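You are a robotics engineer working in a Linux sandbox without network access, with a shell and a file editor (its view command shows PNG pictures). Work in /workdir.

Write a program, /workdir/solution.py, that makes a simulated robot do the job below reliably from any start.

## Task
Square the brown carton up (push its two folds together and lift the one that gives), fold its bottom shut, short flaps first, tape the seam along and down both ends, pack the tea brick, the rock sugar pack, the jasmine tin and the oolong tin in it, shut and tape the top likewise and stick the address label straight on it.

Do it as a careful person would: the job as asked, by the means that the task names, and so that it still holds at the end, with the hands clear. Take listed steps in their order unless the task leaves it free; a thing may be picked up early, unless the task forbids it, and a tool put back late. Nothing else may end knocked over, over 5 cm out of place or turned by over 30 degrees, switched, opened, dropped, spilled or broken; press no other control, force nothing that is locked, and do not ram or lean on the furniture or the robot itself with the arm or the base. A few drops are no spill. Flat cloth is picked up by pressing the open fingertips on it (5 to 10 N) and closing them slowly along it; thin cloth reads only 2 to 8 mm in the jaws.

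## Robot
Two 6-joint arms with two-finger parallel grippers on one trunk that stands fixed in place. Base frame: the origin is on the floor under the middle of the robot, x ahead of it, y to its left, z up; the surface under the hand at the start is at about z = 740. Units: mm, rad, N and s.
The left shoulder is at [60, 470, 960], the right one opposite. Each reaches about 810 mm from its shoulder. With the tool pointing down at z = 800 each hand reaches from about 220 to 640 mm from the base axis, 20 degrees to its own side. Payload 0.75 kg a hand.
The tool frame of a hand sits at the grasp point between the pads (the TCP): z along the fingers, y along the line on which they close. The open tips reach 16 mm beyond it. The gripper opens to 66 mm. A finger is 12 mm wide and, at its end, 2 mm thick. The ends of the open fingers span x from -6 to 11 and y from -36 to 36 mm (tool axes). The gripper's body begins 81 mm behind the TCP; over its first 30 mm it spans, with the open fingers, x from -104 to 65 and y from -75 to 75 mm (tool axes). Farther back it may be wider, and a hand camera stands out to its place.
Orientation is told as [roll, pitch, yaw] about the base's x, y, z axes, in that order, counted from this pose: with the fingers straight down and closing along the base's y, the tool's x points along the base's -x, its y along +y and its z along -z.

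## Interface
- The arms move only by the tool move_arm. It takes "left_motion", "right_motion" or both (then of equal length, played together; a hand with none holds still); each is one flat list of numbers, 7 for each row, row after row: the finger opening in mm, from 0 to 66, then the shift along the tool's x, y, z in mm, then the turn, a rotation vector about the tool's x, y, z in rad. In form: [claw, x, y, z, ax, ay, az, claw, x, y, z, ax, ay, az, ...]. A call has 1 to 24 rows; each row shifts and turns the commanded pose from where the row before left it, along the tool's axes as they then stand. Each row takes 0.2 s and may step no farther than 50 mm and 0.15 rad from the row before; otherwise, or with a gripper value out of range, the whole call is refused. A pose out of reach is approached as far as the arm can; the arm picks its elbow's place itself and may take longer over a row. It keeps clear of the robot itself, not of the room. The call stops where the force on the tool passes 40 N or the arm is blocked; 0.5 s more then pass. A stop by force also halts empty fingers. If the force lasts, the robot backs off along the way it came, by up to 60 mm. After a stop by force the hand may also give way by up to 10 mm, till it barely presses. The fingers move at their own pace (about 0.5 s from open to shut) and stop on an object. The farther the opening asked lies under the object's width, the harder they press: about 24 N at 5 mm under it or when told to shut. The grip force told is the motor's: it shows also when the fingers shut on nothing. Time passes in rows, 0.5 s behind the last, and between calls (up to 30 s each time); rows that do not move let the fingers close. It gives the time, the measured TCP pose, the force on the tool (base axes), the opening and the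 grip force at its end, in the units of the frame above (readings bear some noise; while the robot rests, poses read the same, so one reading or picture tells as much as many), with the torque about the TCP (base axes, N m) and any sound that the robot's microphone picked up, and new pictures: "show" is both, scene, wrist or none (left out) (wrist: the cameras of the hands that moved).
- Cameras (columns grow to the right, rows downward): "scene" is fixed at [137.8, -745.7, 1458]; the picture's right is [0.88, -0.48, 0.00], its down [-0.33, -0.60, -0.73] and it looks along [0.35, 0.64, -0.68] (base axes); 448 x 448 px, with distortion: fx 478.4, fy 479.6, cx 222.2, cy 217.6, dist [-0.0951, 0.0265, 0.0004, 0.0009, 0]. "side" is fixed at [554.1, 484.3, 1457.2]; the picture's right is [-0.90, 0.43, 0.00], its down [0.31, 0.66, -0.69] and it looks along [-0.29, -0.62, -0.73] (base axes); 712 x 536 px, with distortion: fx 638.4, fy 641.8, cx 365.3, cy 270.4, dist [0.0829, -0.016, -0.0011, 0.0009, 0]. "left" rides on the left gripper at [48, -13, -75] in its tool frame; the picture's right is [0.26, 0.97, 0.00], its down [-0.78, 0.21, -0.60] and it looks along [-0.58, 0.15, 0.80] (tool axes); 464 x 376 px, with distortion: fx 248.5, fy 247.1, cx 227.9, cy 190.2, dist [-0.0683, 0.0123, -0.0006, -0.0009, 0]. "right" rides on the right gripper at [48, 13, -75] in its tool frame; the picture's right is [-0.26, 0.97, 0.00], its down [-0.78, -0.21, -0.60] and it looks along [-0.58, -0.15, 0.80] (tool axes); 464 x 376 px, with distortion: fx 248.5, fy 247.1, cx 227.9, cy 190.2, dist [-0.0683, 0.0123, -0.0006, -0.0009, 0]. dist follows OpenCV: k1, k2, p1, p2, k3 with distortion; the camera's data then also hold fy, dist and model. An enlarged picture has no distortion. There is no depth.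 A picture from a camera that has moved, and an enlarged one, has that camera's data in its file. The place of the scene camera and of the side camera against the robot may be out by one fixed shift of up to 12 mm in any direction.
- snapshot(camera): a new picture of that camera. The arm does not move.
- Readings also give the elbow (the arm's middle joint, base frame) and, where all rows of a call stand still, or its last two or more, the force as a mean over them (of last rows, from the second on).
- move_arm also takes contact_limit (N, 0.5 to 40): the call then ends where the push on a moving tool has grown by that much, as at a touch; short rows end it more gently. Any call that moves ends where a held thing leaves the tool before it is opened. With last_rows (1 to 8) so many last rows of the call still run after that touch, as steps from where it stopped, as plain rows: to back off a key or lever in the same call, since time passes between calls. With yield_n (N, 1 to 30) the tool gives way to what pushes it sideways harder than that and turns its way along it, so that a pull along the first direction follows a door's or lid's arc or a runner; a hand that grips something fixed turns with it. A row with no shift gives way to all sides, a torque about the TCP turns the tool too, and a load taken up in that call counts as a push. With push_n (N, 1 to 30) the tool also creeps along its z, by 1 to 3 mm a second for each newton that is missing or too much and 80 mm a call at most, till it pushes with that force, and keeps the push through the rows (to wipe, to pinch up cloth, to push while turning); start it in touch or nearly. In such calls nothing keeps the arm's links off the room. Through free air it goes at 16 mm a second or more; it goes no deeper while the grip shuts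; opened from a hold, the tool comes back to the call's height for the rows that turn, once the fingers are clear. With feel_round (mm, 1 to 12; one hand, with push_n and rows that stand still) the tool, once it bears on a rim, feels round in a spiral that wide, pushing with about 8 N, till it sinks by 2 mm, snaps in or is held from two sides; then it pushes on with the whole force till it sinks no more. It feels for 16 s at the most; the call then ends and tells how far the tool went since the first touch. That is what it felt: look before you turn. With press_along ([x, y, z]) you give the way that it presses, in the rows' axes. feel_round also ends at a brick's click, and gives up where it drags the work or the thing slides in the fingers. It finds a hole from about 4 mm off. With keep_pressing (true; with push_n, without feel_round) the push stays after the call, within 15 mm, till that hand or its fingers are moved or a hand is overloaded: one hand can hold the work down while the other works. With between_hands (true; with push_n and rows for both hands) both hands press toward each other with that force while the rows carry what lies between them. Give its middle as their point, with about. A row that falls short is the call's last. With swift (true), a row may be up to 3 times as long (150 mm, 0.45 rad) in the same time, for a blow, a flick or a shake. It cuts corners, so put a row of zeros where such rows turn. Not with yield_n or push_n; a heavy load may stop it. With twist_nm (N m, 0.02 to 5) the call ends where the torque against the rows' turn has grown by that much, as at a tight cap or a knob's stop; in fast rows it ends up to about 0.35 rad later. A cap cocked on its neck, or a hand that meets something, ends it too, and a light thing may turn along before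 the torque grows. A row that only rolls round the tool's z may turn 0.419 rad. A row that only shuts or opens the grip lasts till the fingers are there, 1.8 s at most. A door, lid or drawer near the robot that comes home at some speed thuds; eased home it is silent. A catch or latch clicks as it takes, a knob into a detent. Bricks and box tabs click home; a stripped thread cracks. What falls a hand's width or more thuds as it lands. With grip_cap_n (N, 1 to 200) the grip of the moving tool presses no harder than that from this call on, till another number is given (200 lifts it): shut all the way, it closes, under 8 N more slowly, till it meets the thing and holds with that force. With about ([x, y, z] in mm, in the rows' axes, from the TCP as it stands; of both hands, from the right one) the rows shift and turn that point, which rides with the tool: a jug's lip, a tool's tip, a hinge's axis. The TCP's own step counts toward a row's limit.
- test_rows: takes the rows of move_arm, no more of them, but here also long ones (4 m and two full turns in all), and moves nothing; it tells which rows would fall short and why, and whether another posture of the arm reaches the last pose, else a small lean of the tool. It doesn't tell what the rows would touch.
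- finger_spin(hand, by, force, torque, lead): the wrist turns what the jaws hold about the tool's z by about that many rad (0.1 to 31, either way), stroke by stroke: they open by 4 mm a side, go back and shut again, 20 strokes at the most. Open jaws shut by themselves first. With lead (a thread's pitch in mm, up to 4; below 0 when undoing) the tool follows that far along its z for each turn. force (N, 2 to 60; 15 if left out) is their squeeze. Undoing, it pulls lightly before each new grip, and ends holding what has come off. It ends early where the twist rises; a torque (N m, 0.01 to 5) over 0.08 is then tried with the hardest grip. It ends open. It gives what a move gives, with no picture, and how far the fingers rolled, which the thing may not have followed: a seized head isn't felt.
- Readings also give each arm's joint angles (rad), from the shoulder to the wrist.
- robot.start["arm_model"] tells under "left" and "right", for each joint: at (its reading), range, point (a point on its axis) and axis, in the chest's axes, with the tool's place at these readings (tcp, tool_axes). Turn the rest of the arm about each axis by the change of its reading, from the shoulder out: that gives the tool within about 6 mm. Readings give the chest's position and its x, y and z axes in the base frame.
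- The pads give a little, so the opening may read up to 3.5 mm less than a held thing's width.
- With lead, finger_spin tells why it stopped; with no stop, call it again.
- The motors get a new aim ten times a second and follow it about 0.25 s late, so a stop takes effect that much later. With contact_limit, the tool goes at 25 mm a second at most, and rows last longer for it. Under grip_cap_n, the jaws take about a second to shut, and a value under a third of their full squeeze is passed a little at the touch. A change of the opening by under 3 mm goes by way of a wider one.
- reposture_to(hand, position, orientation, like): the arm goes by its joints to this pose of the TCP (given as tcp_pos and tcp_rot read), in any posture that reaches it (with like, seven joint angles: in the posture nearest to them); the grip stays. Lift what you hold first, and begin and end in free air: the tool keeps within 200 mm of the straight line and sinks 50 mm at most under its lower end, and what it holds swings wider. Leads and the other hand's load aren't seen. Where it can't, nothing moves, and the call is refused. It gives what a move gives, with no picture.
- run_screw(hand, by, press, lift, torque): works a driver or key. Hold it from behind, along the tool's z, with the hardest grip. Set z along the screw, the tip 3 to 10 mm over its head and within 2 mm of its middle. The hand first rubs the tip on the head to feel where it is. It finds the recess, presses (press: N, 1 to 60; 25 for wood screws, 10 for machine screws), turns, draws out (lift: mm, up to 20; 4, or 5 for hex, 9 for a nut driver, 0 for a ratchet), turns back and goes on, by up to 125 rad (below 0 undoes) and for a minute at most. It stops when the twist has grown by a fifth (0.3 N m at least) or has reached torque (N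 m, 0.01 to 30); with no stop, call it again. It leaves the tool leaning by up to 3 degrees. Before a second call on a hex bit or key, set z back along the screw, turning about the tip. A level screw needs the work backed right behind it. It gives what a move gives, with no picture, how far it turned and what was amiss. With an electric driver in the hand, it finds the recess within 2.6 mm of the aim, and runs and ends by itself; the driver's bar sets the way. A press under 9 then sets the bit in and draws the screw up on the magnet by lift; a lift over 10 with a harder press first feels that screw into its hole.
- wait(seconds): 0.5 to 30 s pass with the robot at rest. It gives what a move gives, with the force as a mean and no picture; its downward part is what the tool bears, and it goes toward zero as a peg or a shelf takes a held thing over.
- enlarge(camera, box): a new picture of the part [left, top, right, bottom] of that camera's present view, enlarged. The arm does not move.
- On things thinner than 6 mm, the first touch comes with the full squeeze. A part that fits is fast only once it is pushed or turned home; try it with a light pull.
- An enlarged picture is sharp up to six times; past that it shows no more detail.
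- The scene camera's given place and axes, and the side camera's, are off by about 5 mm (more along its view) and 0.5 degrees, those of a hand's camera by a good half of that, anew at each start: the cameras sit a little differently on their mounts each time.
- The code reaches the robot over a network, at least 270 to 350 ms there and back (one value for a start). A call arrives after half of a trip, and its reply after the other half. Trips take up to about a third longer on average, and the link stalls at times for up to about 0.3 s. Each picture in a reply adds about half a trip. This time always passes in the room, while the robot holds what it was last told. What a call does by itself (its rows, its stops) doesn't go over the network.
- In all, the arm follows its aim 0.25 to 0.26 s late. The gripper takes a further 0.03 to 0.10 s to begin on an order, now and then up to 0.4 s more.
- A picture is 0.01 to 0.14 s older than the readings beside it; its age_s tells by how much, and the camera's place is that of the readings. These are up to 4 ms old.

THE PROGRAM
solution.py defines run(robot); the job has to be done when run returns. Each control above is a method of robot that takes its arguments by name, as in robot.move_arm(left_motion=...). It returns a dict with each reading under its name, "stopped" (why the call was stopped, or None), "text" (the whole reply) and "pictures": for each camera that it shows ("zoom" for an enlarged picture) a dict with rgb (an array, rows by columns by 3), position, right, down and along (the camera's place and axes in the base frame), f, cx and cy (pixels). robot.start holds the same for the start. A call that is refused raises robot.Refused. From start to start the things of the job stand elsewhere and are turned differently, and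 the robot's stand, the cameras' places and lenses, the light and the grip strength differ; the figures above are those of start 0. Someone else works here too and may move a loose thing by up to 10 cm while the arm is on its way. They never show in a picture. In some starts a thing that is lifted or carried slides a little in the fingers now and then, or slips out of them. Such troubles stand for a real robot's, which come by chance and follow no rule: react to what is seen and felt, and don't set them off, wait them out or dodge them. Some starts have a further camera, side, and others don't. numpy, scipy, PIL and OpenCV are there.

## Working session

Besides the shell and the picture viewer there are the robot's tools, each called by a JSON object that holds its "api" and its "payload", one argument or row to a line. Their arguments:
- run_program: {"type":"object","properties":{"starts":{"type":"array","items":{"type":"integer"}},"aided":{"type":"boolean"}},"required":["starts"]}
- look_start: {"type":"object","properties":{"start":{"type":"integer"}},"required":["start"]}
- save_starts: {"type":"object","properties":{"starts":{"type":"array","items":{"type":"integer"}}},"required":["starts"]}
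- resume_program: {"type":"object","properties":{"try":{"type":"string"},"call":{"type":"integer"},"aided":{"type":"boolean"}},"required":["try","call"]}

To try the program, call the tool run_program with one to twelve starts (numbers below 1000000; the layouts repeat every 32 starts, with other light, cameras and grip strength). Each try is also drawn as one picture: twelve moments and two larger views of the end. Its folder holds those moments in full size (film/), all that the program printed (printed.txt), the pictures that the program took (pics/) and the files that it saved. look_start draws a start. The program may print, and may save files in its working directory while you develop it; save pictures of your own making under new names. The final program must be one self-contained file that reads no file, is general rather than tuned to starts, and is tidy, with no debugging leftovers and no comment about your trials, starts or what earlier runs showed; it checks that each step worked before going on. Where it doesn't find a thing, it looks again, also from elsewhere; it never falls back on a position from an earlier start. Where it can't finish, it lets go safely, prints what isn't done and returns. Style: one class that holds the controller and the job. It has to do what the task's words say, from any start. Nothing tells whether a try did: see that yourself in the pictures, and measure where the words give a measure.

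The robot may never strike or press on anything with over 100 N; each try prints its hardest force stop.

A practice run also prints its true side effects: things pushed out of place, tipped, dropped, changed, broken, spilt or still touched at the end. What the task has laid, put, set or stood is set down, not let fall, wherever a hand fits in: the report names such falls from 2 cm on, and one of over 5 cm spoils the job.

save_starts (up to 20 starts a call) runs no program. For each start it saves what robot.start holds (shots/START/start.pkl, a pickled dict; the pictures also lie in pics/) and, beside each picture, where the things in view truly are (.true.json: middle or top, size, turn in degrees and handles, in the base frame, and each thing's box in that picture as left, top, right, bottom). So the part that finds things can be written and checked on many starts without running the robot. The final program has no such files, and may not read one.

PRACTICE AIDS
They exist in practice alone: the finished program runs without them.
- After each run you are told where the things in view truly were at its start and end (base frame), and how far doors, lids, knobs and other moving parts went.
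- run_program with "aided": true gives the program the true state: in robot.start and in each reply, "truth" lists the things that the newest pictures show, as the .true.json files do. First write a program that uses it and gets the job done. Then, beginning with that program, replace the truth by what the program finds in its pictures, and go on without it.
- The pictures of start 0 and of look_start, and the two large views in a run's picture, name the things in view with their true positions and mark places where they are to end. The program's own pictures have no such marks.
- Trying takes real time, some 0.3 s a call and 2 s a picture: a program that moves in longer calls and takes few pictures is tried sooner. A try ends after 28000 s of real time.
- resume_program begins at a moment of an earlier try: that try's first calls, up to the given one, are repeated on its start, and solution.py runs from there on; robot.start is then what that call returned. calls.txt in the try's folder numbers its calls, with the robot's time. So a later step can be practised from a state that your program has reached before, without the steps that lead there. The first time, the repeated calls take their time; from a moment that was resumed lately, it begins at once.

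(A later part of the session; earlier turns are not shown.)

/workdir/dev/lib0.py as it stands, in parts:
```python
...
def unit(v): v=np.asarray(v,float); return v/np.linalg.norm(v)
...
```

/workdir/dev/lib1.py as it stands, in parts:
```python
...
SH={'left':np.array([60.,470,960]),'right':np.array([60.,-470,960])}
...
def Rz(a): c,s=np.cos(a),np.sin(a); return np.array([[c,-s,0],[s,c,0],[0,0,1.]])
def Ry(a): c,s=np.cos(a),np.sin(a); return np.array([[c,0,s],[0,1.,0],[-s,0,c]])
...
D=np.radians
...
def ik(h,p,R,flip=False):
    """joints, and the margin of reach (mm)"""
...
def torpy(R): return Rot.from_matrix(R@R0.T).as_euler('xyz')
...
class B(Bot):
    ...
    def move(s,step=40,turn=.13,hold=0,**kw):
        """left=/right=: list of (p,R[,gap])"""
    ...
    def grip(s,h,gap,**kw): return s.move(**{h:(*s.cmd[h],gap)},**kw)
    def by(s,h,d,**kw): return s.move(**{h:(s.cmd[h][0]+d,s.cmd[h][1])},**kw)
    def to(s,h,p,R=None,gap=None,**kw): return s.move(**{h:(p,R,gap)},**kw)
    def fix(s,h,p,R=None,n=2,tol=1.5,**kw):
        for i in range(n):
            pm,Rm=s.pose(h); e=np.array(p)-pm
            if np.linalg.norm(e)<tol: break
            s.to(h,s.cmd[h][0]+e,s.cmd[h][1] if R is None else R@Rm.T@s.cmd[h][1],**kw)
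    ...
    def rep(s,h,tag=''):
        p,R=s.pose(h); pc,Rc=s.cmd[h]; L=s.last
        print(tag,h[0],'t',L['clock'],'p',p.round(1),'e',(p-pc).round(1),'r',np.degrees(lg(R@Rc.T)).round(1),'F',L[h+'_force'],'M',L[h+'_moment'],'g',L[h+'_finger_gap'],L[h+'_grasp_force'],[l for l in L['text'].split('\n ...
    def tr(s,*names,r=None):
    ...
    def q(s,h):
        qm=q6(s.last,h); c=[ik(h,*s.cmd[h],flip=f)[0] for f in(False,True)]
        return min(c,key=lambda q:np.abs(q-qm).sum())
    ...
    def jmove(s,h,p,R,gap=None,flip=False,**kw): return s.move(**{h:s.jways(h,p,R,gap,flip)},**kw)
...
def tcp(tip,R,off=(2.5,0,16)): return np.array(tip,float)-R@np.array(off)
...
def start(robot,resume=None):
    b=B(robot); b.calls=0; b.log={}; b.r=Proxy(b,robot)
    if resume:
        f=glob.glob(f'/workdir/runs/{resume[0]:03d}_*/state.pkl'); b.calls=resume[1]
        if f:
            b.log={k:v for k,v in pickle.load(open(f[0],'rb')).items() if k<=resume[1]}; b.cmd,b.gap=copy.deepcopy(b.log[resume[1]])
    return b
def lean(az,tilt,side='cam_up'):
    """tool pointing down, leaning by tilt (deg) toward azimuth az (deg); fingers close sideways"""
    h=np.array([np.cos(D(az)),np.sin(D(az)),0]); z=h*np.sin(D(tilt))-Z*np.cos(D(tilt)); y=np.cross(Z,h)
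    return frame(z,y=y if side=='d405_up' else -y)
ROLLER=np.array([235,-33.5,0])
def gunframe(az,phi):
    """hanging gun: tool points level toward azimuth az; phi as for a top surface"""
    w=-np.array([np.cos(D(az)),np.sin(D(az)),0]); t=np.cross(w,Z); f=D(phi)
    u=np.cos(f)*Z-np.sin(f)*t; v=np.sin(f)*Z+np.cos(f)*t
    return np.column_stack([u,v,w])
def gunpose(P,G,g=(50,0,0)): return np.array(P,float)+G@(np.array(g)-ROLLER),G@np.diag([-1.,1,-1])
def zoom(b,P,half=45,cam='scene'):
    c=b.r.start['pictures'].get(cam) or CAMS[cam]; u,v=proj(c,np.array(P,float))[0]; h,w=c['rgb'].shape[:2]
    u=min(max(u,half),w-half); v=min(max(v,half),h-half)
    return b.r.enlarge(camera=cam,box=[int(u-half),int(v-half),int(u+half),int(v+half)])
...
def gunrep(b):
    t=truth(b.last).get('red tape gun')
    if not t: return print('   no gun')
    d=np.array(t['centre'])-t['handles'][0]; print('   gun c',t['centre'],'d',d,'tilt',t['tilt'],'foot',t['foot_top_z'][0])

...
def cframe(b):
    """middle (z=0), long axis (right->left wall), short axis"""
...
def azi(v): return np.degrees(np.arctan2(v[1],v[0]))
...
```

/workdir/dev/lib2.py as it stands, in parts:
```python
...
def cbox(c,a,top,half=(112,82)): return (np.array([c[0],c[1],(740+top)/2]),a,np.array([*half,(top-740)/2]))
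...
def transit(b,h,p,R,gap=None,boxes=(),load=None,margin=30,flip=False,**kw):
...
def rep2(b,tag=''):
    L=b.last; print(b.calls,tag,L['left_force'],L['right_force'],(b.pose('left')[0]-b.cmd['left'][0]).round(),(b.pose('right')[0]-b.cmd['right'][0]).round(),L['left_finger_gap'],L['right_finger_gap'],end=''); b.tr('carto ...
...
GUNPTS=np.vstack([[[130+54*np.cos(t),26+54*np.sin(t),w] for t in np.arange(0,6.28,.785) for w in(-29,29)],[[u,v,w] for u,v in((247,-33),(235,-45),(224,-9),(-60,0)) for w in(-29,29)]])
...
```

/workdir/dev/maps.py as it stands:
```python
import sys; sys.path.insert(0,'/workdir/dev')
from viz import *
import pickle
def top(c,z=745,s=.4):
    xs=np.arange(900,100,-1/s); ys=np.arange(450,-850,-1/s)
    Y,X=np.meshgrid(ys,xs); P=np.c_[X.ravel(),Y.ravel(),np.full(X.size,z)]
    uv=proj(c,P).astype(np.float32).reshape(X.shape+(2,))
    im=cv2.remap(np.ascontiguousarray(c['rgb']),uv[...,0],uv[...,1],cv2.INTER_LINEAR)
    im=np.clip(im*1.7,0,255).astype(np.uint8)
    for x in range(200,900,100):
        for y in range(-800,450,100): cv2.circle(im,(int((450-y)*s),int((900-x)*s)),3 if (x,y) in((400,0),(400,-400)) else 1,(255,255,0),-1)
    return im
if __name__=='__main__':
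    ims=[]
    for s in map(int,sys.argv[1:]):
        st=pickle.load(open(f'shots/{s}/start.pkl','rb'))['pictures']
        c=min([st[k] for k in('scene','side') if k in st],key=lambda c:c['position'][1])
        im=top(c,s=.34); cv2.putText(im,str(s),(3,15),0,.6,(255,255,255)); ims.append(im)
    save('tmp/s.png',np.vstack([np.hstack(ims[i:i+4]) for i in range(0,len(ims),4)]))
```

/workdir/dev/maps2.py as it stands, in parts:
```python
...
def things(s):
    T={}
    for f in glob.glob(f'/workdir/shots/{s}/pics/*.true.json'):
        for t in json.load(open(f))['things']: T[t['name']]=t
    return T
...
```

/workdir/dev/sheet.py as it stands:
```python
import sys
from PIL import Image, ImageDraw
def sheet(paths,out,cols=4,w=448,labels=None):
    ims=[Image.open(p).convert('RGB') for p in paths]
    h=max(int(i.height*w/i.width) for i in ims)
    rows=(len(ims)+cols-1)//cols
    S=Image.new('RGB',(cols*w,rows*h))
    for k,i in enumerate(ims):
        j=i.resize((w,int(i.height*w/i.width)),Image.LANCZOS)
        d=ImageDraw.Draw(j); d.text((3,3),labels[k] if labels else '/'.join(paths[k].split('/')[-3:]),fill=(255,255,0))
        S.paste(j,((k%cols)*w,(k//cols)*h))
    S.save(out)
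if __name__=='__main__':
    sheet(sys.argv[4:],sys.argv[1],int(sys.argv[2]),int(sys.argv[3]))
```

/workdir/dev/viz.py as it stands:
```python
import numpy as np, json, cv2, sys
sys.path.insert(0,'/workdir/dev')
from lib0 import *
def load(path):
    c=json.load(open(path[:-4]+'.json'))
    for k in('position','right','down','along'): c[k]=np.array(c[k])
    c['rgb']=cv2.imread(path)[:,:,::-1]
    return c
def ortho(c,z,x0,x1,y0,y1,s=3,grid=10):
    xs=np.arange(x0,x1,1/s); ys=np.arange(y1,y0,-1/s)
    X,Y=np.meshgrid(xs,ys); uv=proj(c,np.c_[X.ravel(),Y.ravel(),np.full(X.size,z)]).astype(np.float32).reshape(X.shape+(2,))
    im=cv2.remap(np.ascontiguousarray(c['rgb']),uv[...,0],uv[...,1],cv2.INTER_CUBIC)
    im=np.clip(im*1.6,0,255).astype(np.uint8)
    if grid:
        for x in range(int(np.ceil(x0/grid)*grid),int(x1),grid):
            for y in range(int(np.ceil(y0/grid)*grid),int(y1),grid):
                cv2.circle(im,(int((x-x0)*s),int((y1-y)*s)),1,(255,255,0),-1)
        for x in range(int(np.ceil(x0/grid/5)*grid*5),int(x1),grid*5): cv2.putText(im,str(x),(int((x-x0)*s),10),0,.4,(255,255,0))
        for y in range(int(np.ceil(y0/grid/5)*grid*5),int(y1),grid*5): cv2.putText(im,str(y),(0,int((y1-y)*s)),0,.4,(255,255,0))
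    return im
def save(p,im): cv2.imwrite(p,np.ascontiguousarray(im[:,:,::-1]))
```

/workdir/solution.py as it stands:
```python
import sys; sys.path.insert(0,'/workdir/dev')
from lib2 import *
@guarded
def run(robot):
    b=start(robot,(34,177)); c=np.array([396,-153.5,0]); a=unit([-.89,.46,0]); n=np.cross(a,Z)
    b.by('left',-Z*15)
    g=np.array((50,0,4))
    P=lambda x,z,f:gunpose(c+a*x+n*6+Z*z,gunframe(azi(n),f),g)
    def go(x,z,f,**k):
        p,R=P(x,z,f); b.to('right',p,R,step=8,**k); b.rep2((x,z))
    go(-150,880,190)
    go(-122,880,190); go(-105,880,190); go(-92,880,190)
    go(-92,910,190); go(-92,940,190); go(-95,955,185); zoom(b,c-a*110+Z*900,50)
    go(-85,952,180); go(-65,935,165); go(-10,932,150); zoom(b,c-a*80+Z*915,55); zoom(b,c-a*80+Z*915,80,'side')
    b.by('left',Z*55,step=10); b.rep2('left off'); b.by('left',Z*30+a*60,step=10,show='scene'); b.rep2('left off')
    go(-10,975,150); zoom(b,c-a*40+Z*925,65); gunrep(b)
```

View /workdir/tmp/s.png

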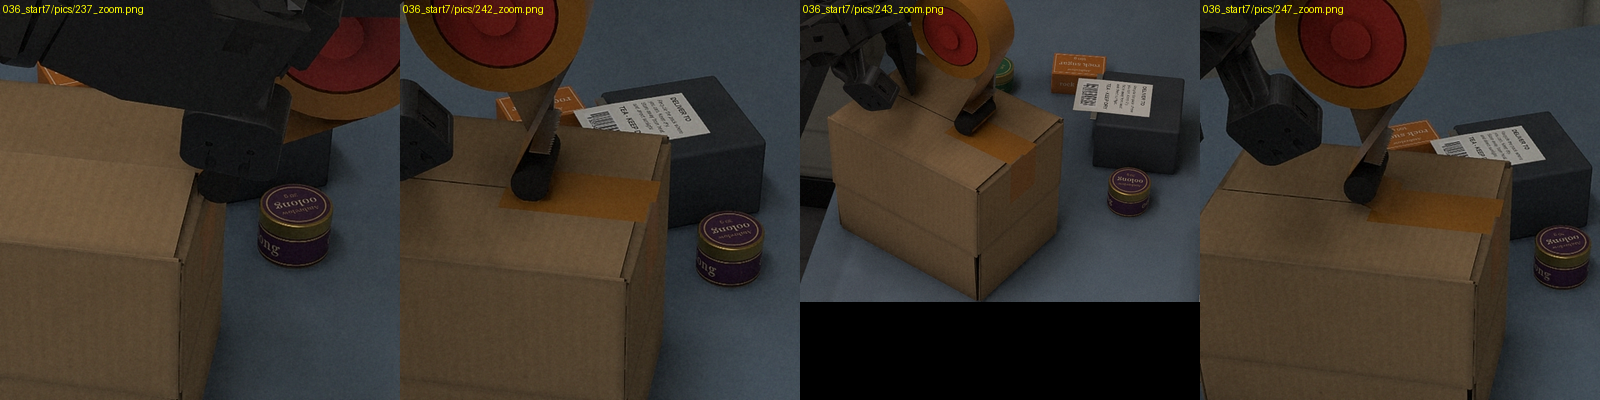

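```bash
cd /workdir && cat > dev/e1.py <<'E'
import sys; sys.path.insert(0,'/workdir/dev')
from lib2 import *
@guarded
def run(robot):
    b=start(robot,(36,193)); c=np.array([396,-153.5,0]); a=unit([-.89,.46,0]); n=np.cross(a,Z)
    g=np.array((50,0,4))
    P=lambda x,z,f:gunpose(c+a*x+Z*z,gunframe(azi(n),f),g)
    def go(x,z,f,**k):
        p,R=P(x,z,f); b.to('right',p,R,step=8,**k); b.rep2((x,z,f))
    R=lean(-85,62,'d405_up'); p=c+n*58+a*10
    b.move(left=[(b.cmd['left'][0]+n*150,),(tcp(p+Z*960+n*40,R),R,0)]); b.to('left',tcp(p+Z*945,R),step=15); b.to('left',tcp(p+Z*892,R),step=15,show='scene'); b.rep2('left on')
    go(40,930,140); go(100,930,130); zoom(b,c+a*80+Z*915,55)
    go(122,940,125); go(124,925,120); go(116,905,120); zoom(b,c+a*110+Z*900,55); go(114,875,120); zoom(b,c+a*110+Z*900,55); gunrep(b)
    for f in(130,140,150,160):
        go(114,875,f); print([l for l in b.last['text'].split('\n') if 'sound' in l or 'heard' in l or 'micro' in l])
    zoom(b,c+a*110+Z*900,55)
    go(160,880,140); zoom(b,c+a*110+Z*900,55); go(160,980,140,show='both'); b.tr('tape')
E
cp dev/e1.py solution.py
```

```text
(no output)
```

{"api": "resume_program", "payload": {
  "try": "036_start7",
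  "call": 193,
  "aided": true
}}

```text
start 7: the program ran to its end; ended at 392 s after 2 calls; force stops 0; side effects: parcel gun is still touched; picture: runs/037_start7/film.png
truly, at the start (base frame, mm): brown carton middle [420.0, -190.0, 742.0], turned -90.0 degrees; tea brick middle [449.0, 41.0, 753.0], turned 155.0 degrees; brown carton inside top [375.0, -190.0, 823.0], turned -90.0 degrees; rock sugar pack middle [527.0, 179.0, 758.0], turned -177.0 degrees; jasmine tin middle [410.0, 151.0, 760.0], turned 84.0 degrees; oolong tin middle [618.0, -65.0, 760.0], turned -180.0 degrees; address label middle [583.0, 60.0, 815.0], turned -90.0 degrees; brown carton front bottom flap middle [329.0, -190.0, 742.0], turned to 0.0 degrees (shut 90.0, open 0.0); brown carton left bottom flap middle [333.0, -160.0, 748.0], turned to 0.0 degrees (shut 90.0, open 0.0); brown carton back bottom flap middle [329.0, -350.0, 751.0], turned to 0.0 degrees (shut 90.0, open 0.0); brown carton left wall middle [420.0, -160.0, 748.0], turned to 2.0 degrees (shut 90.0, open 0.0); brown carton back wall middle [420.0, -350.0, 751.0], turned to 178.0 degrees (shut 90.0, open 0.0); brown carton right bottom flap middle [333.0, -380.0, 745.0], turned to -0.0 degrees (shut 90.0, open 0.0); brown carton right wall middle [420.0, -380.0, 745.0], turned to 2.0 degrees (shut 90.0, open 0.0); brown carton left top flap middle [507.0, -160.0, 748.0], turned to 0.0 degrees (shut 90.0, open 0.0); brown carton front top flap middle [511.0, -190.0, 742.0], turned to 0.0 degrees (shut 90.0, open 0.0)
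truly, at the end (base frame, mm): brown carton middle [357.0, -224.0, 871.0], turned -28.0 degrees; tea brick middle [449.0, 41.0, 753.0], turned 155.0 degrees; brown carton inside top [394.0, -152.0, 916.0], turned -28.0 degrees; rock sugar pack middle [527.0, 179.0, 758.0], turned -177.0 degrees; jasmine tin middle [410.0, 151.0, 760.0], turned 84.0 degrees; oolong tin middle [618.0, -65.0, 760.0], turned -180.0 degrees; address label middle [583.0, 60.0, 815.0], turned -90.0 degrees; red tape gun middle [389.0, -138.0, 1078.0], turned -25.0 degrees; brown carton left bottom flap middle [333.0, -121.0, 918.0], turned to 90.0 degrees (shut 90.0, open 0.0); brown carton back bottom flap middle [417.0, -117.0, 922.0], turned to 90.3 degrees (shut 90.0, open 0.0); brown carton left wall middle [297.0, -101.0, 871.0], turned to 88.6 degrees (shut 90.0, open 0.0); brown carton front bottom flap middle [375.0, -188.0, 922.0], turned to 90.3 degrees (shut 90.0, open 0.0); brown carton right bottom flap middle [460.0, -185.0, 918.0], turned to 90.0 degrees (shut 90.0, open 0.0); brown carton left top flap middle [298.0, -101.0, 784.0], turned to 0.9 degrees (shut 90.0, open 0.0); brown carton right wall middle [495.0, -205.0, 871.0], turned to 88.6 degrees (shut 90.0, open 0.0); brown carton front top flap middle [358.0, -222.0, 780.0], turned to 4.1 degrees (shut 90.0, open 0.0)
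truly, parts that move: brown carton front bottom flap turns from 90 (shut) to 0 (open) degrees: 0 at the start, 0 to 90.3 on the way, 90.3 at the end; brown carton left bottom flap turns from 90 (shut) to 0 (open) degrees: 0 at the start, 0 to 90 on the way, 90 at the end; brown carton back bottom flap turns from 90 (shut) to 0 (open) degrees: 0 at the start, 0 to 90.3 on the way, 90.3 at the end; brown carton left wall turns from 90 (shut) to 0 (open) degrees: 2 at the start, 2 to 88.6 on the way, 88.6 at the end; brown carton back wall turns from 90 (shut) to 0 (open) degrees: 178 at the start, 91.4 to 178 on the way, 91.4 at the end; brown carton right bottom flap turns from 90 (shut) to 0 (open) degrees: -0 at the start, -0 to 90 on the way, 90 at the end; brown carton right wall turns from 90 (shut) to 0 (open) degrees: 2 at the start, 2 to 88.6 on the way, 88.6 at the end; brown carton left top flap turns from 90 (shut) to 0 (open) degrees: 0 at the start, 0 to 0.9 on the way, 0.9 at the end
STOP  ["left hand out of reach, approached as far as the arm can: row 6 (row 6: the arm can't take that pose from this posture; short by 5.0 mm and 0.035 rad)"]
HALT
```

```bash
cd /workdir && python dev/sheet.py tmp/s.png 4 400 $(ls runs/037_start7/pics/*.png | tail -8); cat runs/037_start7/printed.txt | cut -c1-130 | head -12
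```

```text
STOP  ["left hand out of reach, approached as far as the arm can: row 6 (row 6: the arm can't take that pose from this posture; sh
HALT
```

View /workdir/tmp/s.png

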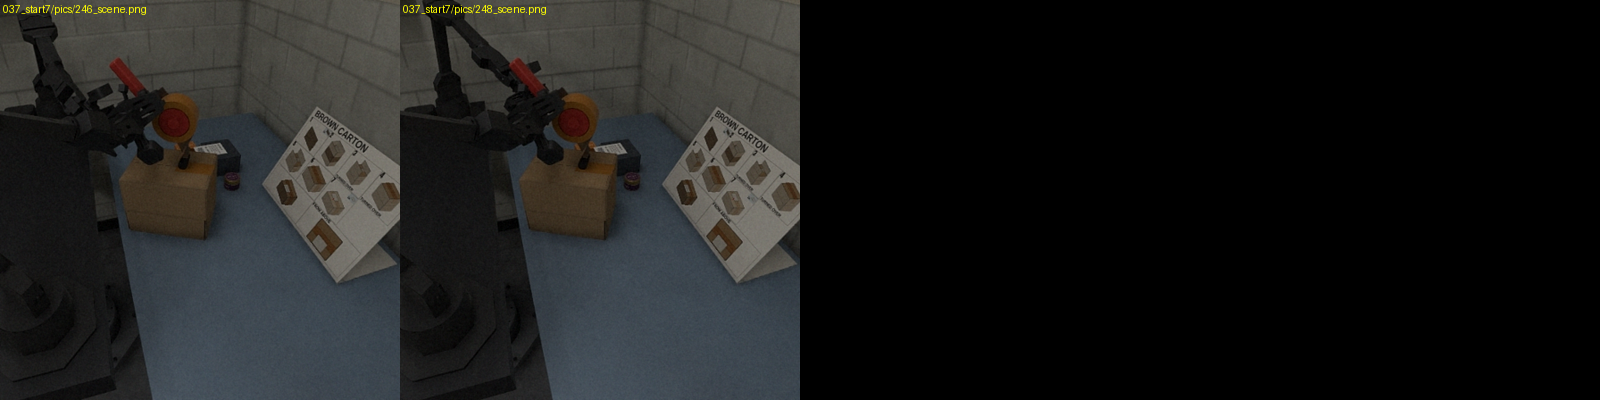

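```bash
cd /workdir && python - <<'E'
s=open('dev/e1.py').read()
s=s.replace("R=lean(-85,62,'d405_up')","R=lean(-95,55,'d405_up')").replace("b.move(left=[(b.cmd['left'][0]+n*150,),(tcp(p+Z*960+n*40,R),R,0)])","b.jmove('left',tcp(p+Z*975+n*60+a*40,R),R,0)")
open('dev/e1.py','w').write(s)
E
cp dev/e1.py solution.py
```

```text
(no output)
```

{"api": "resume_program", "payload": {
  "try": "036_start7",
  "call": 193,
  "aided": true
}}

```text
start 7: the program ran to its end; ended at 402 s after 6 calls; force stops 0; side effects: parcel back bottom is still touched; parcel gun is still touched; picture: runs/038_start7/film.png
truly, at the start (base frame, mm): brown carton middle [420.0, -190.0, 742.0], turned -90.0 degrees; tea brick middle [449.0, 41.0, 753.0], turned 155.0 degrees; brown carton inside top [375.0, -190.0, 823.0], turned -90.0 degrees; rock sugar pack middle [527.0, 179.0, 758.0], turned -177.0 degrees; jasmine tin middle [410.0, 151.0, 760.0], turned 84.0 degrees; oolong tin middle [618.0, -65.0, 760.0], turned -180.0 degrees; address label middle [583.0, 60.0, 815.0], turned -90.0 degrees; brown carton front bottom flap middle [329.0, -190.0, 742.0], turned to 0.0 degrees (shut 90.0, open 0.0); brown carton left bottom flap middle [333.0, -160.0, 748.0], turned to 0.0 degrees (shut 90.0, open 0.0); brown carton back bottom flap middle [329.0, -350.0, 751.0], turned to 0.0 degrees (shut 90.0, open 0.0); brown carton left wall middle [420.0, -160.0, 748.0], turned to 2.0 degrees (shut 90.0, open 0.0); brown carton back wall middle [420.0, -350.0, 751.0], turned to 178.0 degrees (shut 90.0, open 0.0); brown carton right bottom flap middle [333.0, -380.0, 745.0], turned to -0.0 degrees (shut 90.0, open 0.0); brown carton right wall middle [420.0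, -380.0, 745.0], turned to 2.0 degrees (shut 90.0, open 0.0); brown carton left top flap middle [507.0, -160.0, 748.0], turned to 0.0 degrees (shut 90.0, open 0.0); brown carton front top flap middle [511.0, -190.0, 742.0], turned to 0.0 degrees (shut 90.0, open 0.0)
truly, at the end (base frame, mm): brown carton middle [360.0, -219.0, 871.0], turned -30.0 degrees; brown carton inside top [400.0, -148.0, 916.0], turned -30.0 degrees; rock sugar pack middle [527.0, 179.0, 758.0], turned -177.0 degrees; jasmine tin middle [410.0, 151.0, 760.0], turned 84.0 degrees; oolong tin middle [618.0, -65.0, 760.0], turned -180.0 degrees; address label middle [583.0, 60.0, 815.0], turned -90.0 degrees; brown carton back bottom flap middle [424.0, -114.0, 922.0], turned to 90.3 degrees (shut 90.0, open 0.0); brown carton back wall middle [444.0, -78.0, 871.0], turned to 91.4 degrees (shut 90.0, open 0.0); red tape gun middle [306.0, -101.0, 1066.0], turned -24.0 degrees; brown carton left bottom flap middle [340.0, -114.0, 918.0], turned to 90.0 degrees (shut 90.0, open 0.0); brown carton right bottom flap middle [464.0, -183.0, 918.0], turned to 90.0 degrees (shut 90.0, open 0.0); brown carton front bottom flap middle [380.0, -183.0, 922.0], turned to 90.3 degrees (shut 90.0, open 0.0); brown carton left wall middle [305.0, -93.0, 871.0], turned to 88.6 degrees (shut 90.0, open 0.0); brown carton right wall middle [499.0, -204.0, 871.0], turned to 88.6 degrees (shut 90.0, open 0.0); brown carton right top flap middle [499.0, -204.0, 784.0], turned to -0.0 degrees (shut 90.0, open 0.0); brown carton front top flap middle [360.0, -218.0, 780.0], turned to 1.3 degrees (shut 90.0, open 0.0)
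truly, parts that move: brown carton front bottom flap turns from 90 (shut) to 0 (open) degrees: 0 at the start, 0 to 90.3 on the way, 90.3 at the end; brown carton left bottom flap turns from 90 (shut) to 0 (open) degrees: 0 at the start, 0 to 90 on the way, 90 at the end; brown carton back bottom flap turns from 90 (shut) to 0 (open) degrees: 0 at the start, 0 to 90.3 on the way, 90.3 at the end; brown carton left wall turns from 90 (shut) to 0 (open) degrees: 2 at the start, 2 to 88.6 on the way, 88.6 at the end; brown carton back wall turns from 90 (shut) to 0 (open) degrees: 178 at the start, 91.4 to 178 on the way, 91.4 at the end; brown carton right bottom flap turns from 90 (shut) to 0 (open) degrees: -0 at the start, -0 to 90 on the way, 90 at the end; brown carton right wall turns from 90 (shut) to 0 (open) degrees: 2 at the start, 2 to 88.6 on the way, 88.6 at the end; brown carton left top flap turns from 90 (shut) to 0 (open) degrees: 0 at the start, 0 to 0.9 on the way, 0.9 at the end
196 left on [1.3, 0.7, 12.0] [2.3, 1.5, 0.8] [ 6. -3. 29.] [ 3.  2. -2.] 0.0 23.0   carton ([360.0, -219.0, 871.0], -30.0, 90) BB=90.3 FB=90.3 FT=1.3 LB=90 LW=88.6 RB=90 RW=88.6
197 (40, 930, 140) [0.4, 0.4, 13.2] [3.8, 3.7, -2.2] [ 6. -4. 29.] [ 4.  3. -4.] 0.0 23.0   carton ([360.0, -219.0, 871.0], -30.0, 90) BB=90.3 FB=90.3 FT=1.3 LB=90 LW=88.6 RB=90 RW=88.6
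REACH right [ 262.92  -89.22 1090.14] [ 1.07 -0.23  2.43  3.1   0.63 -0.69] 340
STOP  ['right hand out of reach, approached as far as the arm can: row 3 (row 3: joint 4 at its end (1 is at the shoulder); short by 10.0 mm and 0.017 rad)']
HALT
```

```bash
cd /workdir && python dev/sheet.py tmp/s.png 4 400 $(ls runs/038_start7/pics/*.png | tail -8); cat runs/038_start7/printed.txt | cut -c1-130 | head -8
```

```text
196 left on [1.3, 0.7, 12.0] [2.3, 1.5, 0.8] [ 6. -3. 29.] [ 3.  2. -2.] 0.0 23.0   carton ([360.0, -219.0, 871.0], -30.0, 90) BB=
197 (40, 930, 140) [0.4, 0.4, 13.2] [3.8, 3.7, -2.2] [ 6. -4. 29.] [ 4.  3. -4.] 0.0 23.0   carton ([360.0, -219.0, 871.0], -30.0,
REACH right [ 262.92  -89.22 1090.14] [ 1.07 -0.23  2.43  3.1   0.63 -0.69] 340
STOP  ['right hand out of reach, approached as far as the arm can: row 3 (row 3: joint 4 at its end (1 is at the shoulder); short 
HALT
```

View /workdir/tmp/s.png

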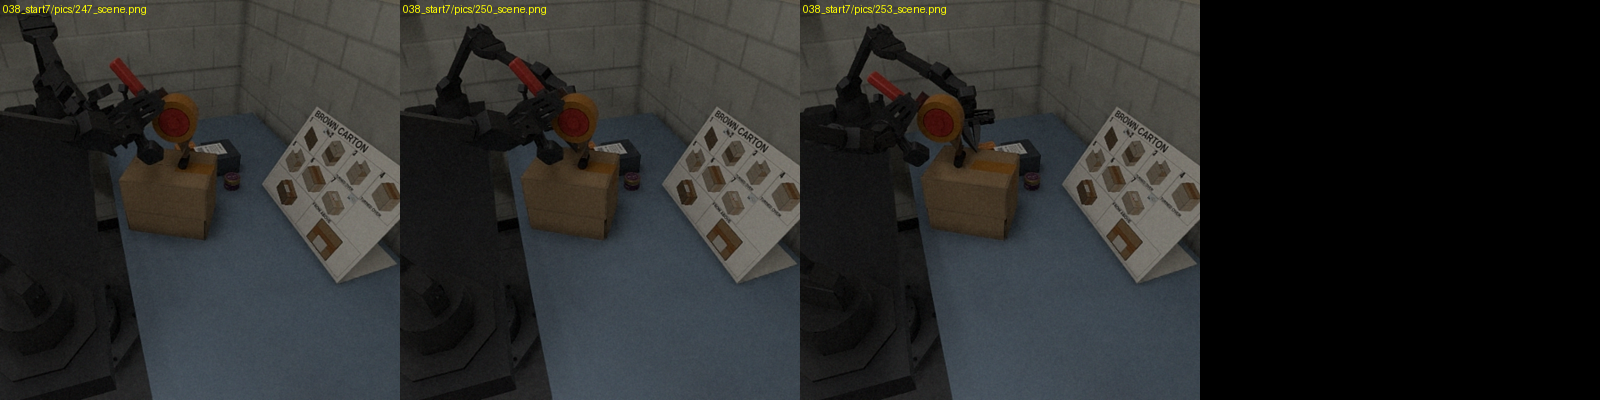

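```bash
cd /workdir && cat > tmp/a.py <<'E'
import sys; sys.path.insert(0,'/workdir/dev')
from lib2 import *
from maps2 import things
for s in range(32):
    T=things(s); g=T.get('red tape gun'); c=T['brown carton']; 
    goods=[T[k] for k in('tea brick','rock sugar pack','jasmine tin','oolong tin') if k in T]
    print(s,'gun',g and (g['handles'][0][:2],g['yaw']),'cart',c['centre'][:2],c['yaw'],'goods',[tuple(int(v) for v in t['centre'][:2]) for t in goods],'lab',T['address label']['centre'][:2] if 'address label' in T else None,T.get('address label',{}).get('yaw'))
E
python tmp/a.py | sed 's/\.0//g'
```

```text
0 gun None cart [422, -176] -91 goods [(397, 25), (461, 146), (231, 30), (325, 137)] lab [556, 89] -112
1 gun None cart [474, -174] -78 goods [(422, 230), (436, 127), (324, 6), (342, 131)] lab [539, 207] -60
2 gun None cart [461, -188] -103 goods [(478, 72), (521, 254), (300, 67), (357, 168)] lab [647, 147] -103
3 gun None cart [470, -90] -90 goods [(472, 83), (514, 300), (347, 98), (474, 212)] lab [652, 158] -117Traceback (most recent call last):
  File "/workdir/tmp/a.py", line 5, in <module>
    T=things(s); g=T.get('red tape gun'); c=T['brown carton'];
                                            ~^^^^^^^^^^^^^^^^
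KeyError: 'brown carton'
```

```bash
cd /workdir && cat >> dev/lib2.py <<'E'
def gripR(tilt): return Ry(-D(tilt))@np.diag([-1.,1,-1])
def gunpose2(P,G,g,tilt): return np.array(P,float)+G@(np.array(g)-ROLLER),G@gripR(tilt)
def gunload2(g,tilt): return (GUNPTS-g)@gripR(tilt)
E
cat > tmp/a.py <<'E'
import sys; sys.path.insert(0,'/workdir/dev')
from lib2 import *
print(gripR(30))
for tilt in(0,30):
 for top in(925,845):
  for az in(135,150,165,180):
    c=np.array([400,-135,0.]); a=Rz(D(az))@X; out=[]
    for x,z,f in((-135,-50,190),(-122,12,180),(-10,12,150),(110,12,125),(124,-50,125),(124,-50,155)):
        p,R=gunpose2(c+a*x+Z*(top+z),gunframe(az-90,f),(50,0,0),tilt); q,m=ik('right',p,R); w=p-200*R[:,2]-SH['right']
        out.append('%.1f %.1f %.1f m%d r%d'%(q[3],q[4],q[5],m,np.hypot(*w[:2])))
    print(tilt,top,az,' | '.join(out))
E
python tmp/a.py
```

```text
[[-0.87  0.    0.5 ]
 [ 0.    1.    0.  ]
 [-0.5   0.   -0.87]]
0 925 135 2.3 0.9 0.8 m249 r344 | 2.3 0.7 0.8 m247 r319 | -2.8 0.6 -0.8 m284 r281 | -2.2 0.9 -1.7 m223 r365 | -2.2 1.0 -1.6 m227 r375 | -2.4 0.9 -1.0 m267 r324
0 925 150 2.0 1.0 1.0 m177 r417 | 1.9 0.9 1.0 m188 r383 | 2.6 0.6 -0.1 m294 r270 | -2.5 0.8 -1.4 m300 r284 | -2.6 1.0 -1.3 m311 r290 | -2.9 0.8 -0.6 m324 r263
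0 925 165 1.8 1.2 1.3 m107 r489 | 1.7 1.1 1.2 m127 r450 | 2.1 0.9 0.3 m283 r283 | -3.1 0.7 -1.0 m366 r211 | -3.1 1.0 -1.0 m388 r212 | 2.7 0.8 -0.1 m362 r222
0 925 180 1.6 1.3 1.5 m41 r556 | 1.6 1.3 1.4 m67 r513 | 1.8 1.2 0.5 m253 r316 | 2.3 0.9 -0.3 m405 r166 | 2.5 1.1 -0.7 m439 r158 | 2.1 1.1 0.2 m369 r215
0 845 135 2.4 1.1 0.6 m261 r344 | 2.4 0.9 0.5 m275 r319 | -2.9 0.8 -0.7 m314 r281 | -2.3 1.0 -1.5 m238 r365 | -2.3 1.2 -1.4 m229 r375 | -2.5 1.1 -0.8 m280 r324
0 845 150 2.1 1.1 0.8 m187 r417 | 2.1 1.0 0.8 m213 r383 | 2.8 0.9 -0.3 m325 r270 | -2.7 1.0 -1.2 m319 r284 | -2.7 1.2 -1.1 m313 r290 | -2.9 1.1 -0.5 m341 r263
0 845 165 1.8 1.2 1.1 m115 r489 | 1.8 1.2 1.0 m148 r450 | 2.3 1.0 0.0 m312 r283 | -3.1 1.1 -1.0 m391 r211 | -3.1 1.4 -1.0 m391 r212 | 2.8 1.2 -0.3 m382 r222
0 845 180 1.7 1.3 1.3 m48 r556 | 1.7 1.3 1.2 m85 r513 | 1.9 1.3 0.2 m280 r316 | 2.5 1.2 -0.7 m436 r166 | 2.6 1.5 -0.9 m443 r158 | 2.2 1.3 -0.1 m389 r215
30 925 135 1.2 0.7 1.9 m184 r375 | 0.8 0.6 2.2 m174 r343 | -1.1 0.6 -2.4 m205 r320 | -1.4 1.2 -2.4 m133 r441 | -1.4 1.2 -2.2 m141 r452 | -1.3 0.8 -2.0 m191 r369
30 925 150 1.1 0.9 1.8 m118 r448 | 0.9 0.9 2.0 m125 r402 | -0.7 0.3 -3.0 m230 r287 | -1.5 1.0 -2.3 m219 r348 | -1.6 1.0 -2.0 m234 r356 | -1.3 0.5 -2.1 m252 r299
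30 925 165 1.0 1.2 1.9 m54 r517 | 1.0 1.1 1.9 m73 r463 | 0.8 0.3 1.7 m239 r275 | -1.7 0.7 -2.2 m302 r252 | -1.9 0.8 -1.9 m327 r257 | -1.0 0.1 -2.6 m301 r239
30 925 180 1.0 1.6 2.1 m-4 r580 | 1.0 1.4 1.9 m22 r521 | 1.1 0.7 1.2 m231 r286 | -1.8 0.3 -2.2 m372 r162 | -2.3 0.6 -1.7 m412 r161 | 1.2 0.4 1.2 m327 r205
30 845 135 1.5 0.6 1.4 m214 r375 | 1.2 0.4 1.7 m217 r343 | -1.5 0.5 -1.9 m247 r320 | -1.5 1.2 -2.1 m155 r441 | -1.5 1.2 -2.0 m152 r452 | -1.5 0.7 -1.7 m220 r369
30 845 150 1.3 0.9 1.6 m144 r448 | 1.2 0.7 1.6 m163 r402 | -1.8 0.2 -1.8 m276 r287 | -1.7 1.0 -1.9 m246 r348 | -1.8 1.0 -1.7 m248 r356 | -1.9 0.5 -1.5 m287 r299
30 845 165 1.1 1.1 1.7 m76 r517 | 1.1 1.0 1.6 m108 r463 | 1.8 0.2 0.7 m286 r275 | -2.0 0.8 -1.8 m338 r252 | -2.1 1.0 -1.5 m347 r257 | -2.7 0.3 -0.8 m342 r239
30 845 180 1.1 1.4 1.8 m15 r580 | 1.0 1.3 1.6 m53 r521 | 1.5 0.6 0.7 m277 r286 | -2.5 0.6 -1.5 m420 r162 | -2.6 0.9 -1.2 m441 r161 | 2.1 0.4 0.3 m374 r205
```

```bash
cd /workdir && cat >> dev/lib2.py <<'E'
GR=np.diag([1.,-1,-1])
def gunpose3(P,G,g): return np.array(P,float)+G@(np.array(g)-ROLLER),G@GR
def repost(b,h,p,R,flip):
    q,m=ik(h,p,R,flip)
    b.last=b.r.reposture_to(hand=h,position=[float(v) for v in p],orientation=[float(v) for v in torpy(R)],like=[float(v) for v in(q[0],q[1],0,*q[2:])]); b.cmd[h]=(np.array(p,float),R)
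E
cat > dev/e1.py <<'E'
import sys; sys.path.insert(0,'/workdir/dev')
from lib2 import *
@guarded
def run(robot):
    b=start(robot,(33,169)); c,a,n=cframe(b); box=[cbox(c,a,930)]; print(c,a)
    b.by('left',-Z*10)
    G=Rz(D(10)); R=G@GR; p=np.array([360,-624,769.])+G@[45,0,-2]
    b.transit('right',p+[0,0,110],R,50,box); b.to('right',p+[0,0,30]); b.fix('right',p+[0,0,30],n=1); b.by('right',[0,0,-30],step=15); b.grip('right',0); b.rep('right')
    b.by('right',[0,0,280],step=20)
    g=np.array((45,0,-4)); G=gunframe(20,170)
    repost(b,'right',*gunpose3([480,-430,930],G,g),True); b.rep('right'); print(b.last['right_joint angles'])
    P=lambda x,z,f:gunpose3(c+a*x+n*4+Z*z,gunframe(azi(n),f),g)
    def go(x,z,f,**k):
        p,R=P(x,z,f); b.to('right',p,R,step=8,**k); b.rep2((x,z,f))
    b.transit('right',*P(-165,890,185),None,box,(GUNPTS-g)@GR,flip=True,show='scene'); gunrep(b)
    go(-122,885,185); go(-105,885,185)
    go(-105,915,185); go(-105,950,185); go(-92,955,180); go(-65,935,165); go(-10,930,150); zoom(b,c-a*80+Z*915,80,'side')
    b.by('left',Z*55,step=10); b.by('left',Z*20+a*40+n*160,show='scene'); b.rep2('left off')
    go(40,928,140); go(100,928,130); zoom(b,c+a*80+Z*915,55)
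E
cp dev/e1.py solution.py
```

```text
(no output)
```

{"api": "resume_program", "payload": {
  "try": "033_start7",
  "call": 169,
  "aided": true
}}

```text
start 7: the program crashed; ended at 361 s after 9 calls; force stops 0; side effects: parcel back bottom is still touched; parcel front bottom is still touched; parcel gun is still touched; picture: runs/039_start7/film.png
truly, at the start (base frame, mm): brown carton middle [420.0, -190.0, 742.0], turned -90.0 degrees; tea brick middle [449.0, 41.0, 753.0], turned 155.0 degrees; brown carton inside top [375.0, -190.0, 823.0], turned -90.0 degrees; rock sugar pack middle [527.0, 179.0, 758.0], turned -177.0 degrees; jasmine tin middle [410.0, 151.0, 760.0], turned 84.0 degrees; oolong tin middle [618.0, -65.0, 760.0], turned -180.0 degrees; address label middle [583.0, 60.0, 815.0], turned -90.0 degrees; brown carton front bottom flap middle [329.0, -190.0, 742.0], turned to 0.0 degrees (shut 90.0, open 0.0); brown carton left bottom flap middle [333.0, -160.0, 748.0], turned to 0.0 degrees (shut 90.0, open 0.0); brown carton back bottom flap middle [329.0, -350.0, 751.0], turned to 0.0 degrees (shut 90.0, open 0.0); brown carton left wall middle [420.0, -160.0, 748.0], turned to 2.0 degrees (shut 90.0, open 0.0); brown carton back wall middle [420.0, -350.0, 751.0], turned to 178.0 degrees (shut 90.0, open 0.0); brown carton right bottom flap middle [333.0, -380.0, 745.0], turned to -0.0 degrees (shut 90.0, open 0.0); brown carton right wall middle [420.0, -380.0, 745.0], turned to 2.0 degrees (shut 90.0, open 0.0); brown carton left top flap middle [507.0, -160.0, 748.0], turned to 0.0 degrees (shut 90.0, open 0.0); brown carton front top flap middle [511.0, -190.0, 742.0], turned to 0.0 degrees (shut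 90.0, open 0.0)
truly, at the end (base frame, mm): brown carton middle [357.0, -225.0, 871.0], turned -28.0 degrees; brown carton inside top [394.0, -153.0, 916.0], turned -28.0 degrees; rock sugar pack middle [527.0, 179.0, 758.0], turned -177.0 degrees; jasmine tin middle [410.0, 151.0, 760.0], turned 84.0 degrees; oolong tin middle [618.0, -65.0, 760.0], turned -180.0 degrees; address label middle [583.0, 60.0, 815.0], turned -90.0 degrees; brown carton left bottom flap middle [332.0, -121.0, 918.0], turned to 90.0 degrees (shut 90.0, open 0.0); red tape gun middle [445.0, -593.0, 1022.0], turned 10.0 degrees; brown carton front bottom flap middle [375.0, -189.0, 923.0], turned to 88.5 degrees (shut 90.0, open 0.0); brown carton left wall middle [297.0, -102.0, 871.0], turned to 88.6 degrees (shut 90.0, open 0.0); brown carton back bottom flap middle [417.0, -118.0, 922.0], turned to 90.3 degrees (shut 90.0, open 0.0); brown carton right bottom flap middle [459.0, -186.0, 918.0], turned to 90.0 degrees (shut 90.0, open 0.0); brown carton left top flap middle [298.0, -102.0, 784.0], turned to 0.9 degrees (shut 90.0, open 0.0); brown carton front top flap middle [358.0, -222.0, 780.0], turned to 4.7 degrees (shut 90.0, open 0.0); brown carton right wall middle [495.0, -205.0, 871.0], turned to 88.6 degrees (shut 90.0, open 0.0); brown carton right top flap middle [495.0, -205.0, 784.0], turned to -0.0 degrees (shut 90.0, open 0.0)
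truly, parts that move: brown carton front bottom flap turns from 90 (shut) to 0 (open) degrees: 0 at the start, 0 to 88.8 on the way, 88.5 at the end; brown carton left bottom flap turns from 90 (shut) to 0 (open) degrees: 0 at the start, 0 to 90 on the way, 90 at the end; brown carton back bottom flap turns from 90 (shut) to 0 (open) degrees: 0 at the start, 0 to 90.3 on the way, 90.3 at the end; brown carton left wall turns from 90 (shut) to 0 (open) degrees: 2 at the start, 2 to 88.7 on the way, 88.6 at the end; brown carton back wall turns from 90 (shut) to 0 (open) degrees: 178 at the start, 178 to 178 on the way, 178 at the end; brown carton right bottom flap turns from 90 (shut) to 0 (open) degrees: -0 at the start, -0 to 90 on the way, 90 at the end; brown carton right wall turns from 90 (shut) to 0 (open) degrees: 2 at the start, 2 to 88.7 on the way, 88.6 at the end; brown carton left top flap turns from 90 (shut) to 0 (open) degrees: 0 at the start, 0 to 0.9 on the way, 0.9 at the end
[ 396.  -153.5    0. ] [-0.89  0.46  0.  ]
 r t 356.9 p [ 404.  -614.3  765.5] e [ 3.4  7.2 -1.2] r [ 0.8 -0.5 -0.2] F [1.5, -0.3, 2.5] M [-0.02, 0.1, -0.04] g 21.8 32.5 
Traceback (most recent call last):
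  File "/workdir/dev/lib1.py", line 149, in run
    try: f(robot)
         ~^^^^^^^
  File "solution.py", line 11, in run
    repost(b,'right',*gunpose3([480,-430,930],G,g),True); b.rep('right'); print(b.last['right_joint angles'])
    ~~~~~~^^^^^^^^^^^^^^^^^^^^^^^^^^^^^^^^^^^^^^^^^^^^^^
  File "/workdir/dev/lib2.py", line 59, in repost
    b.last=b.r.reposture_to(hand=h,position=[float(v) for v in p],orientation=[float(v) for v in torpy(R)],like=[float(v) for v in(q[0],q[1],0,*q[2:])]); b.cmd[h]=(np.array(p,float),R)
           ~~~~~~~~~~~~~~~~^^^^^^^^^^^^^^^^^^^^^^^^^^^^^^^^^^^^^^^^^^^^^^^^^^^^^^^^^^^^^^^^^^^^^^^^^^^^^^^^^^^^^^^^^^^^^^^^^^^^^^^^^^^^^^^^^^^^^^^^^^^^^
  File "/workdir/dev/lib1.py", line 115, in f
    r=getattr(s.robot,k)(**a)
Refused: it found no way there; nothing moved
```

```bash
cd /workdir && python dev/sheet.py tmp/s.png 4 400 $(ls runs/039_start7/pics/*.png | tail -4); cat runs/039_start7/printed.txt | cut -c1-150 | head -8
```

```text
[ 396.  -153.5    0. ] [-0.89  0.46  0.  ]
 r t 356.9 p [ 404.  -614.3  765.5] e [ 3.4  7.2 -1.2] r [ 0.8 -0.5 -0.2] F [1.5, -0.3, 2.5] M [-0.02, 0.1, -0.04] g 21.8 32.5 
Traceback (most recent call last):
  File "/workdir/dev/lib1.py", line 149, in run
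```

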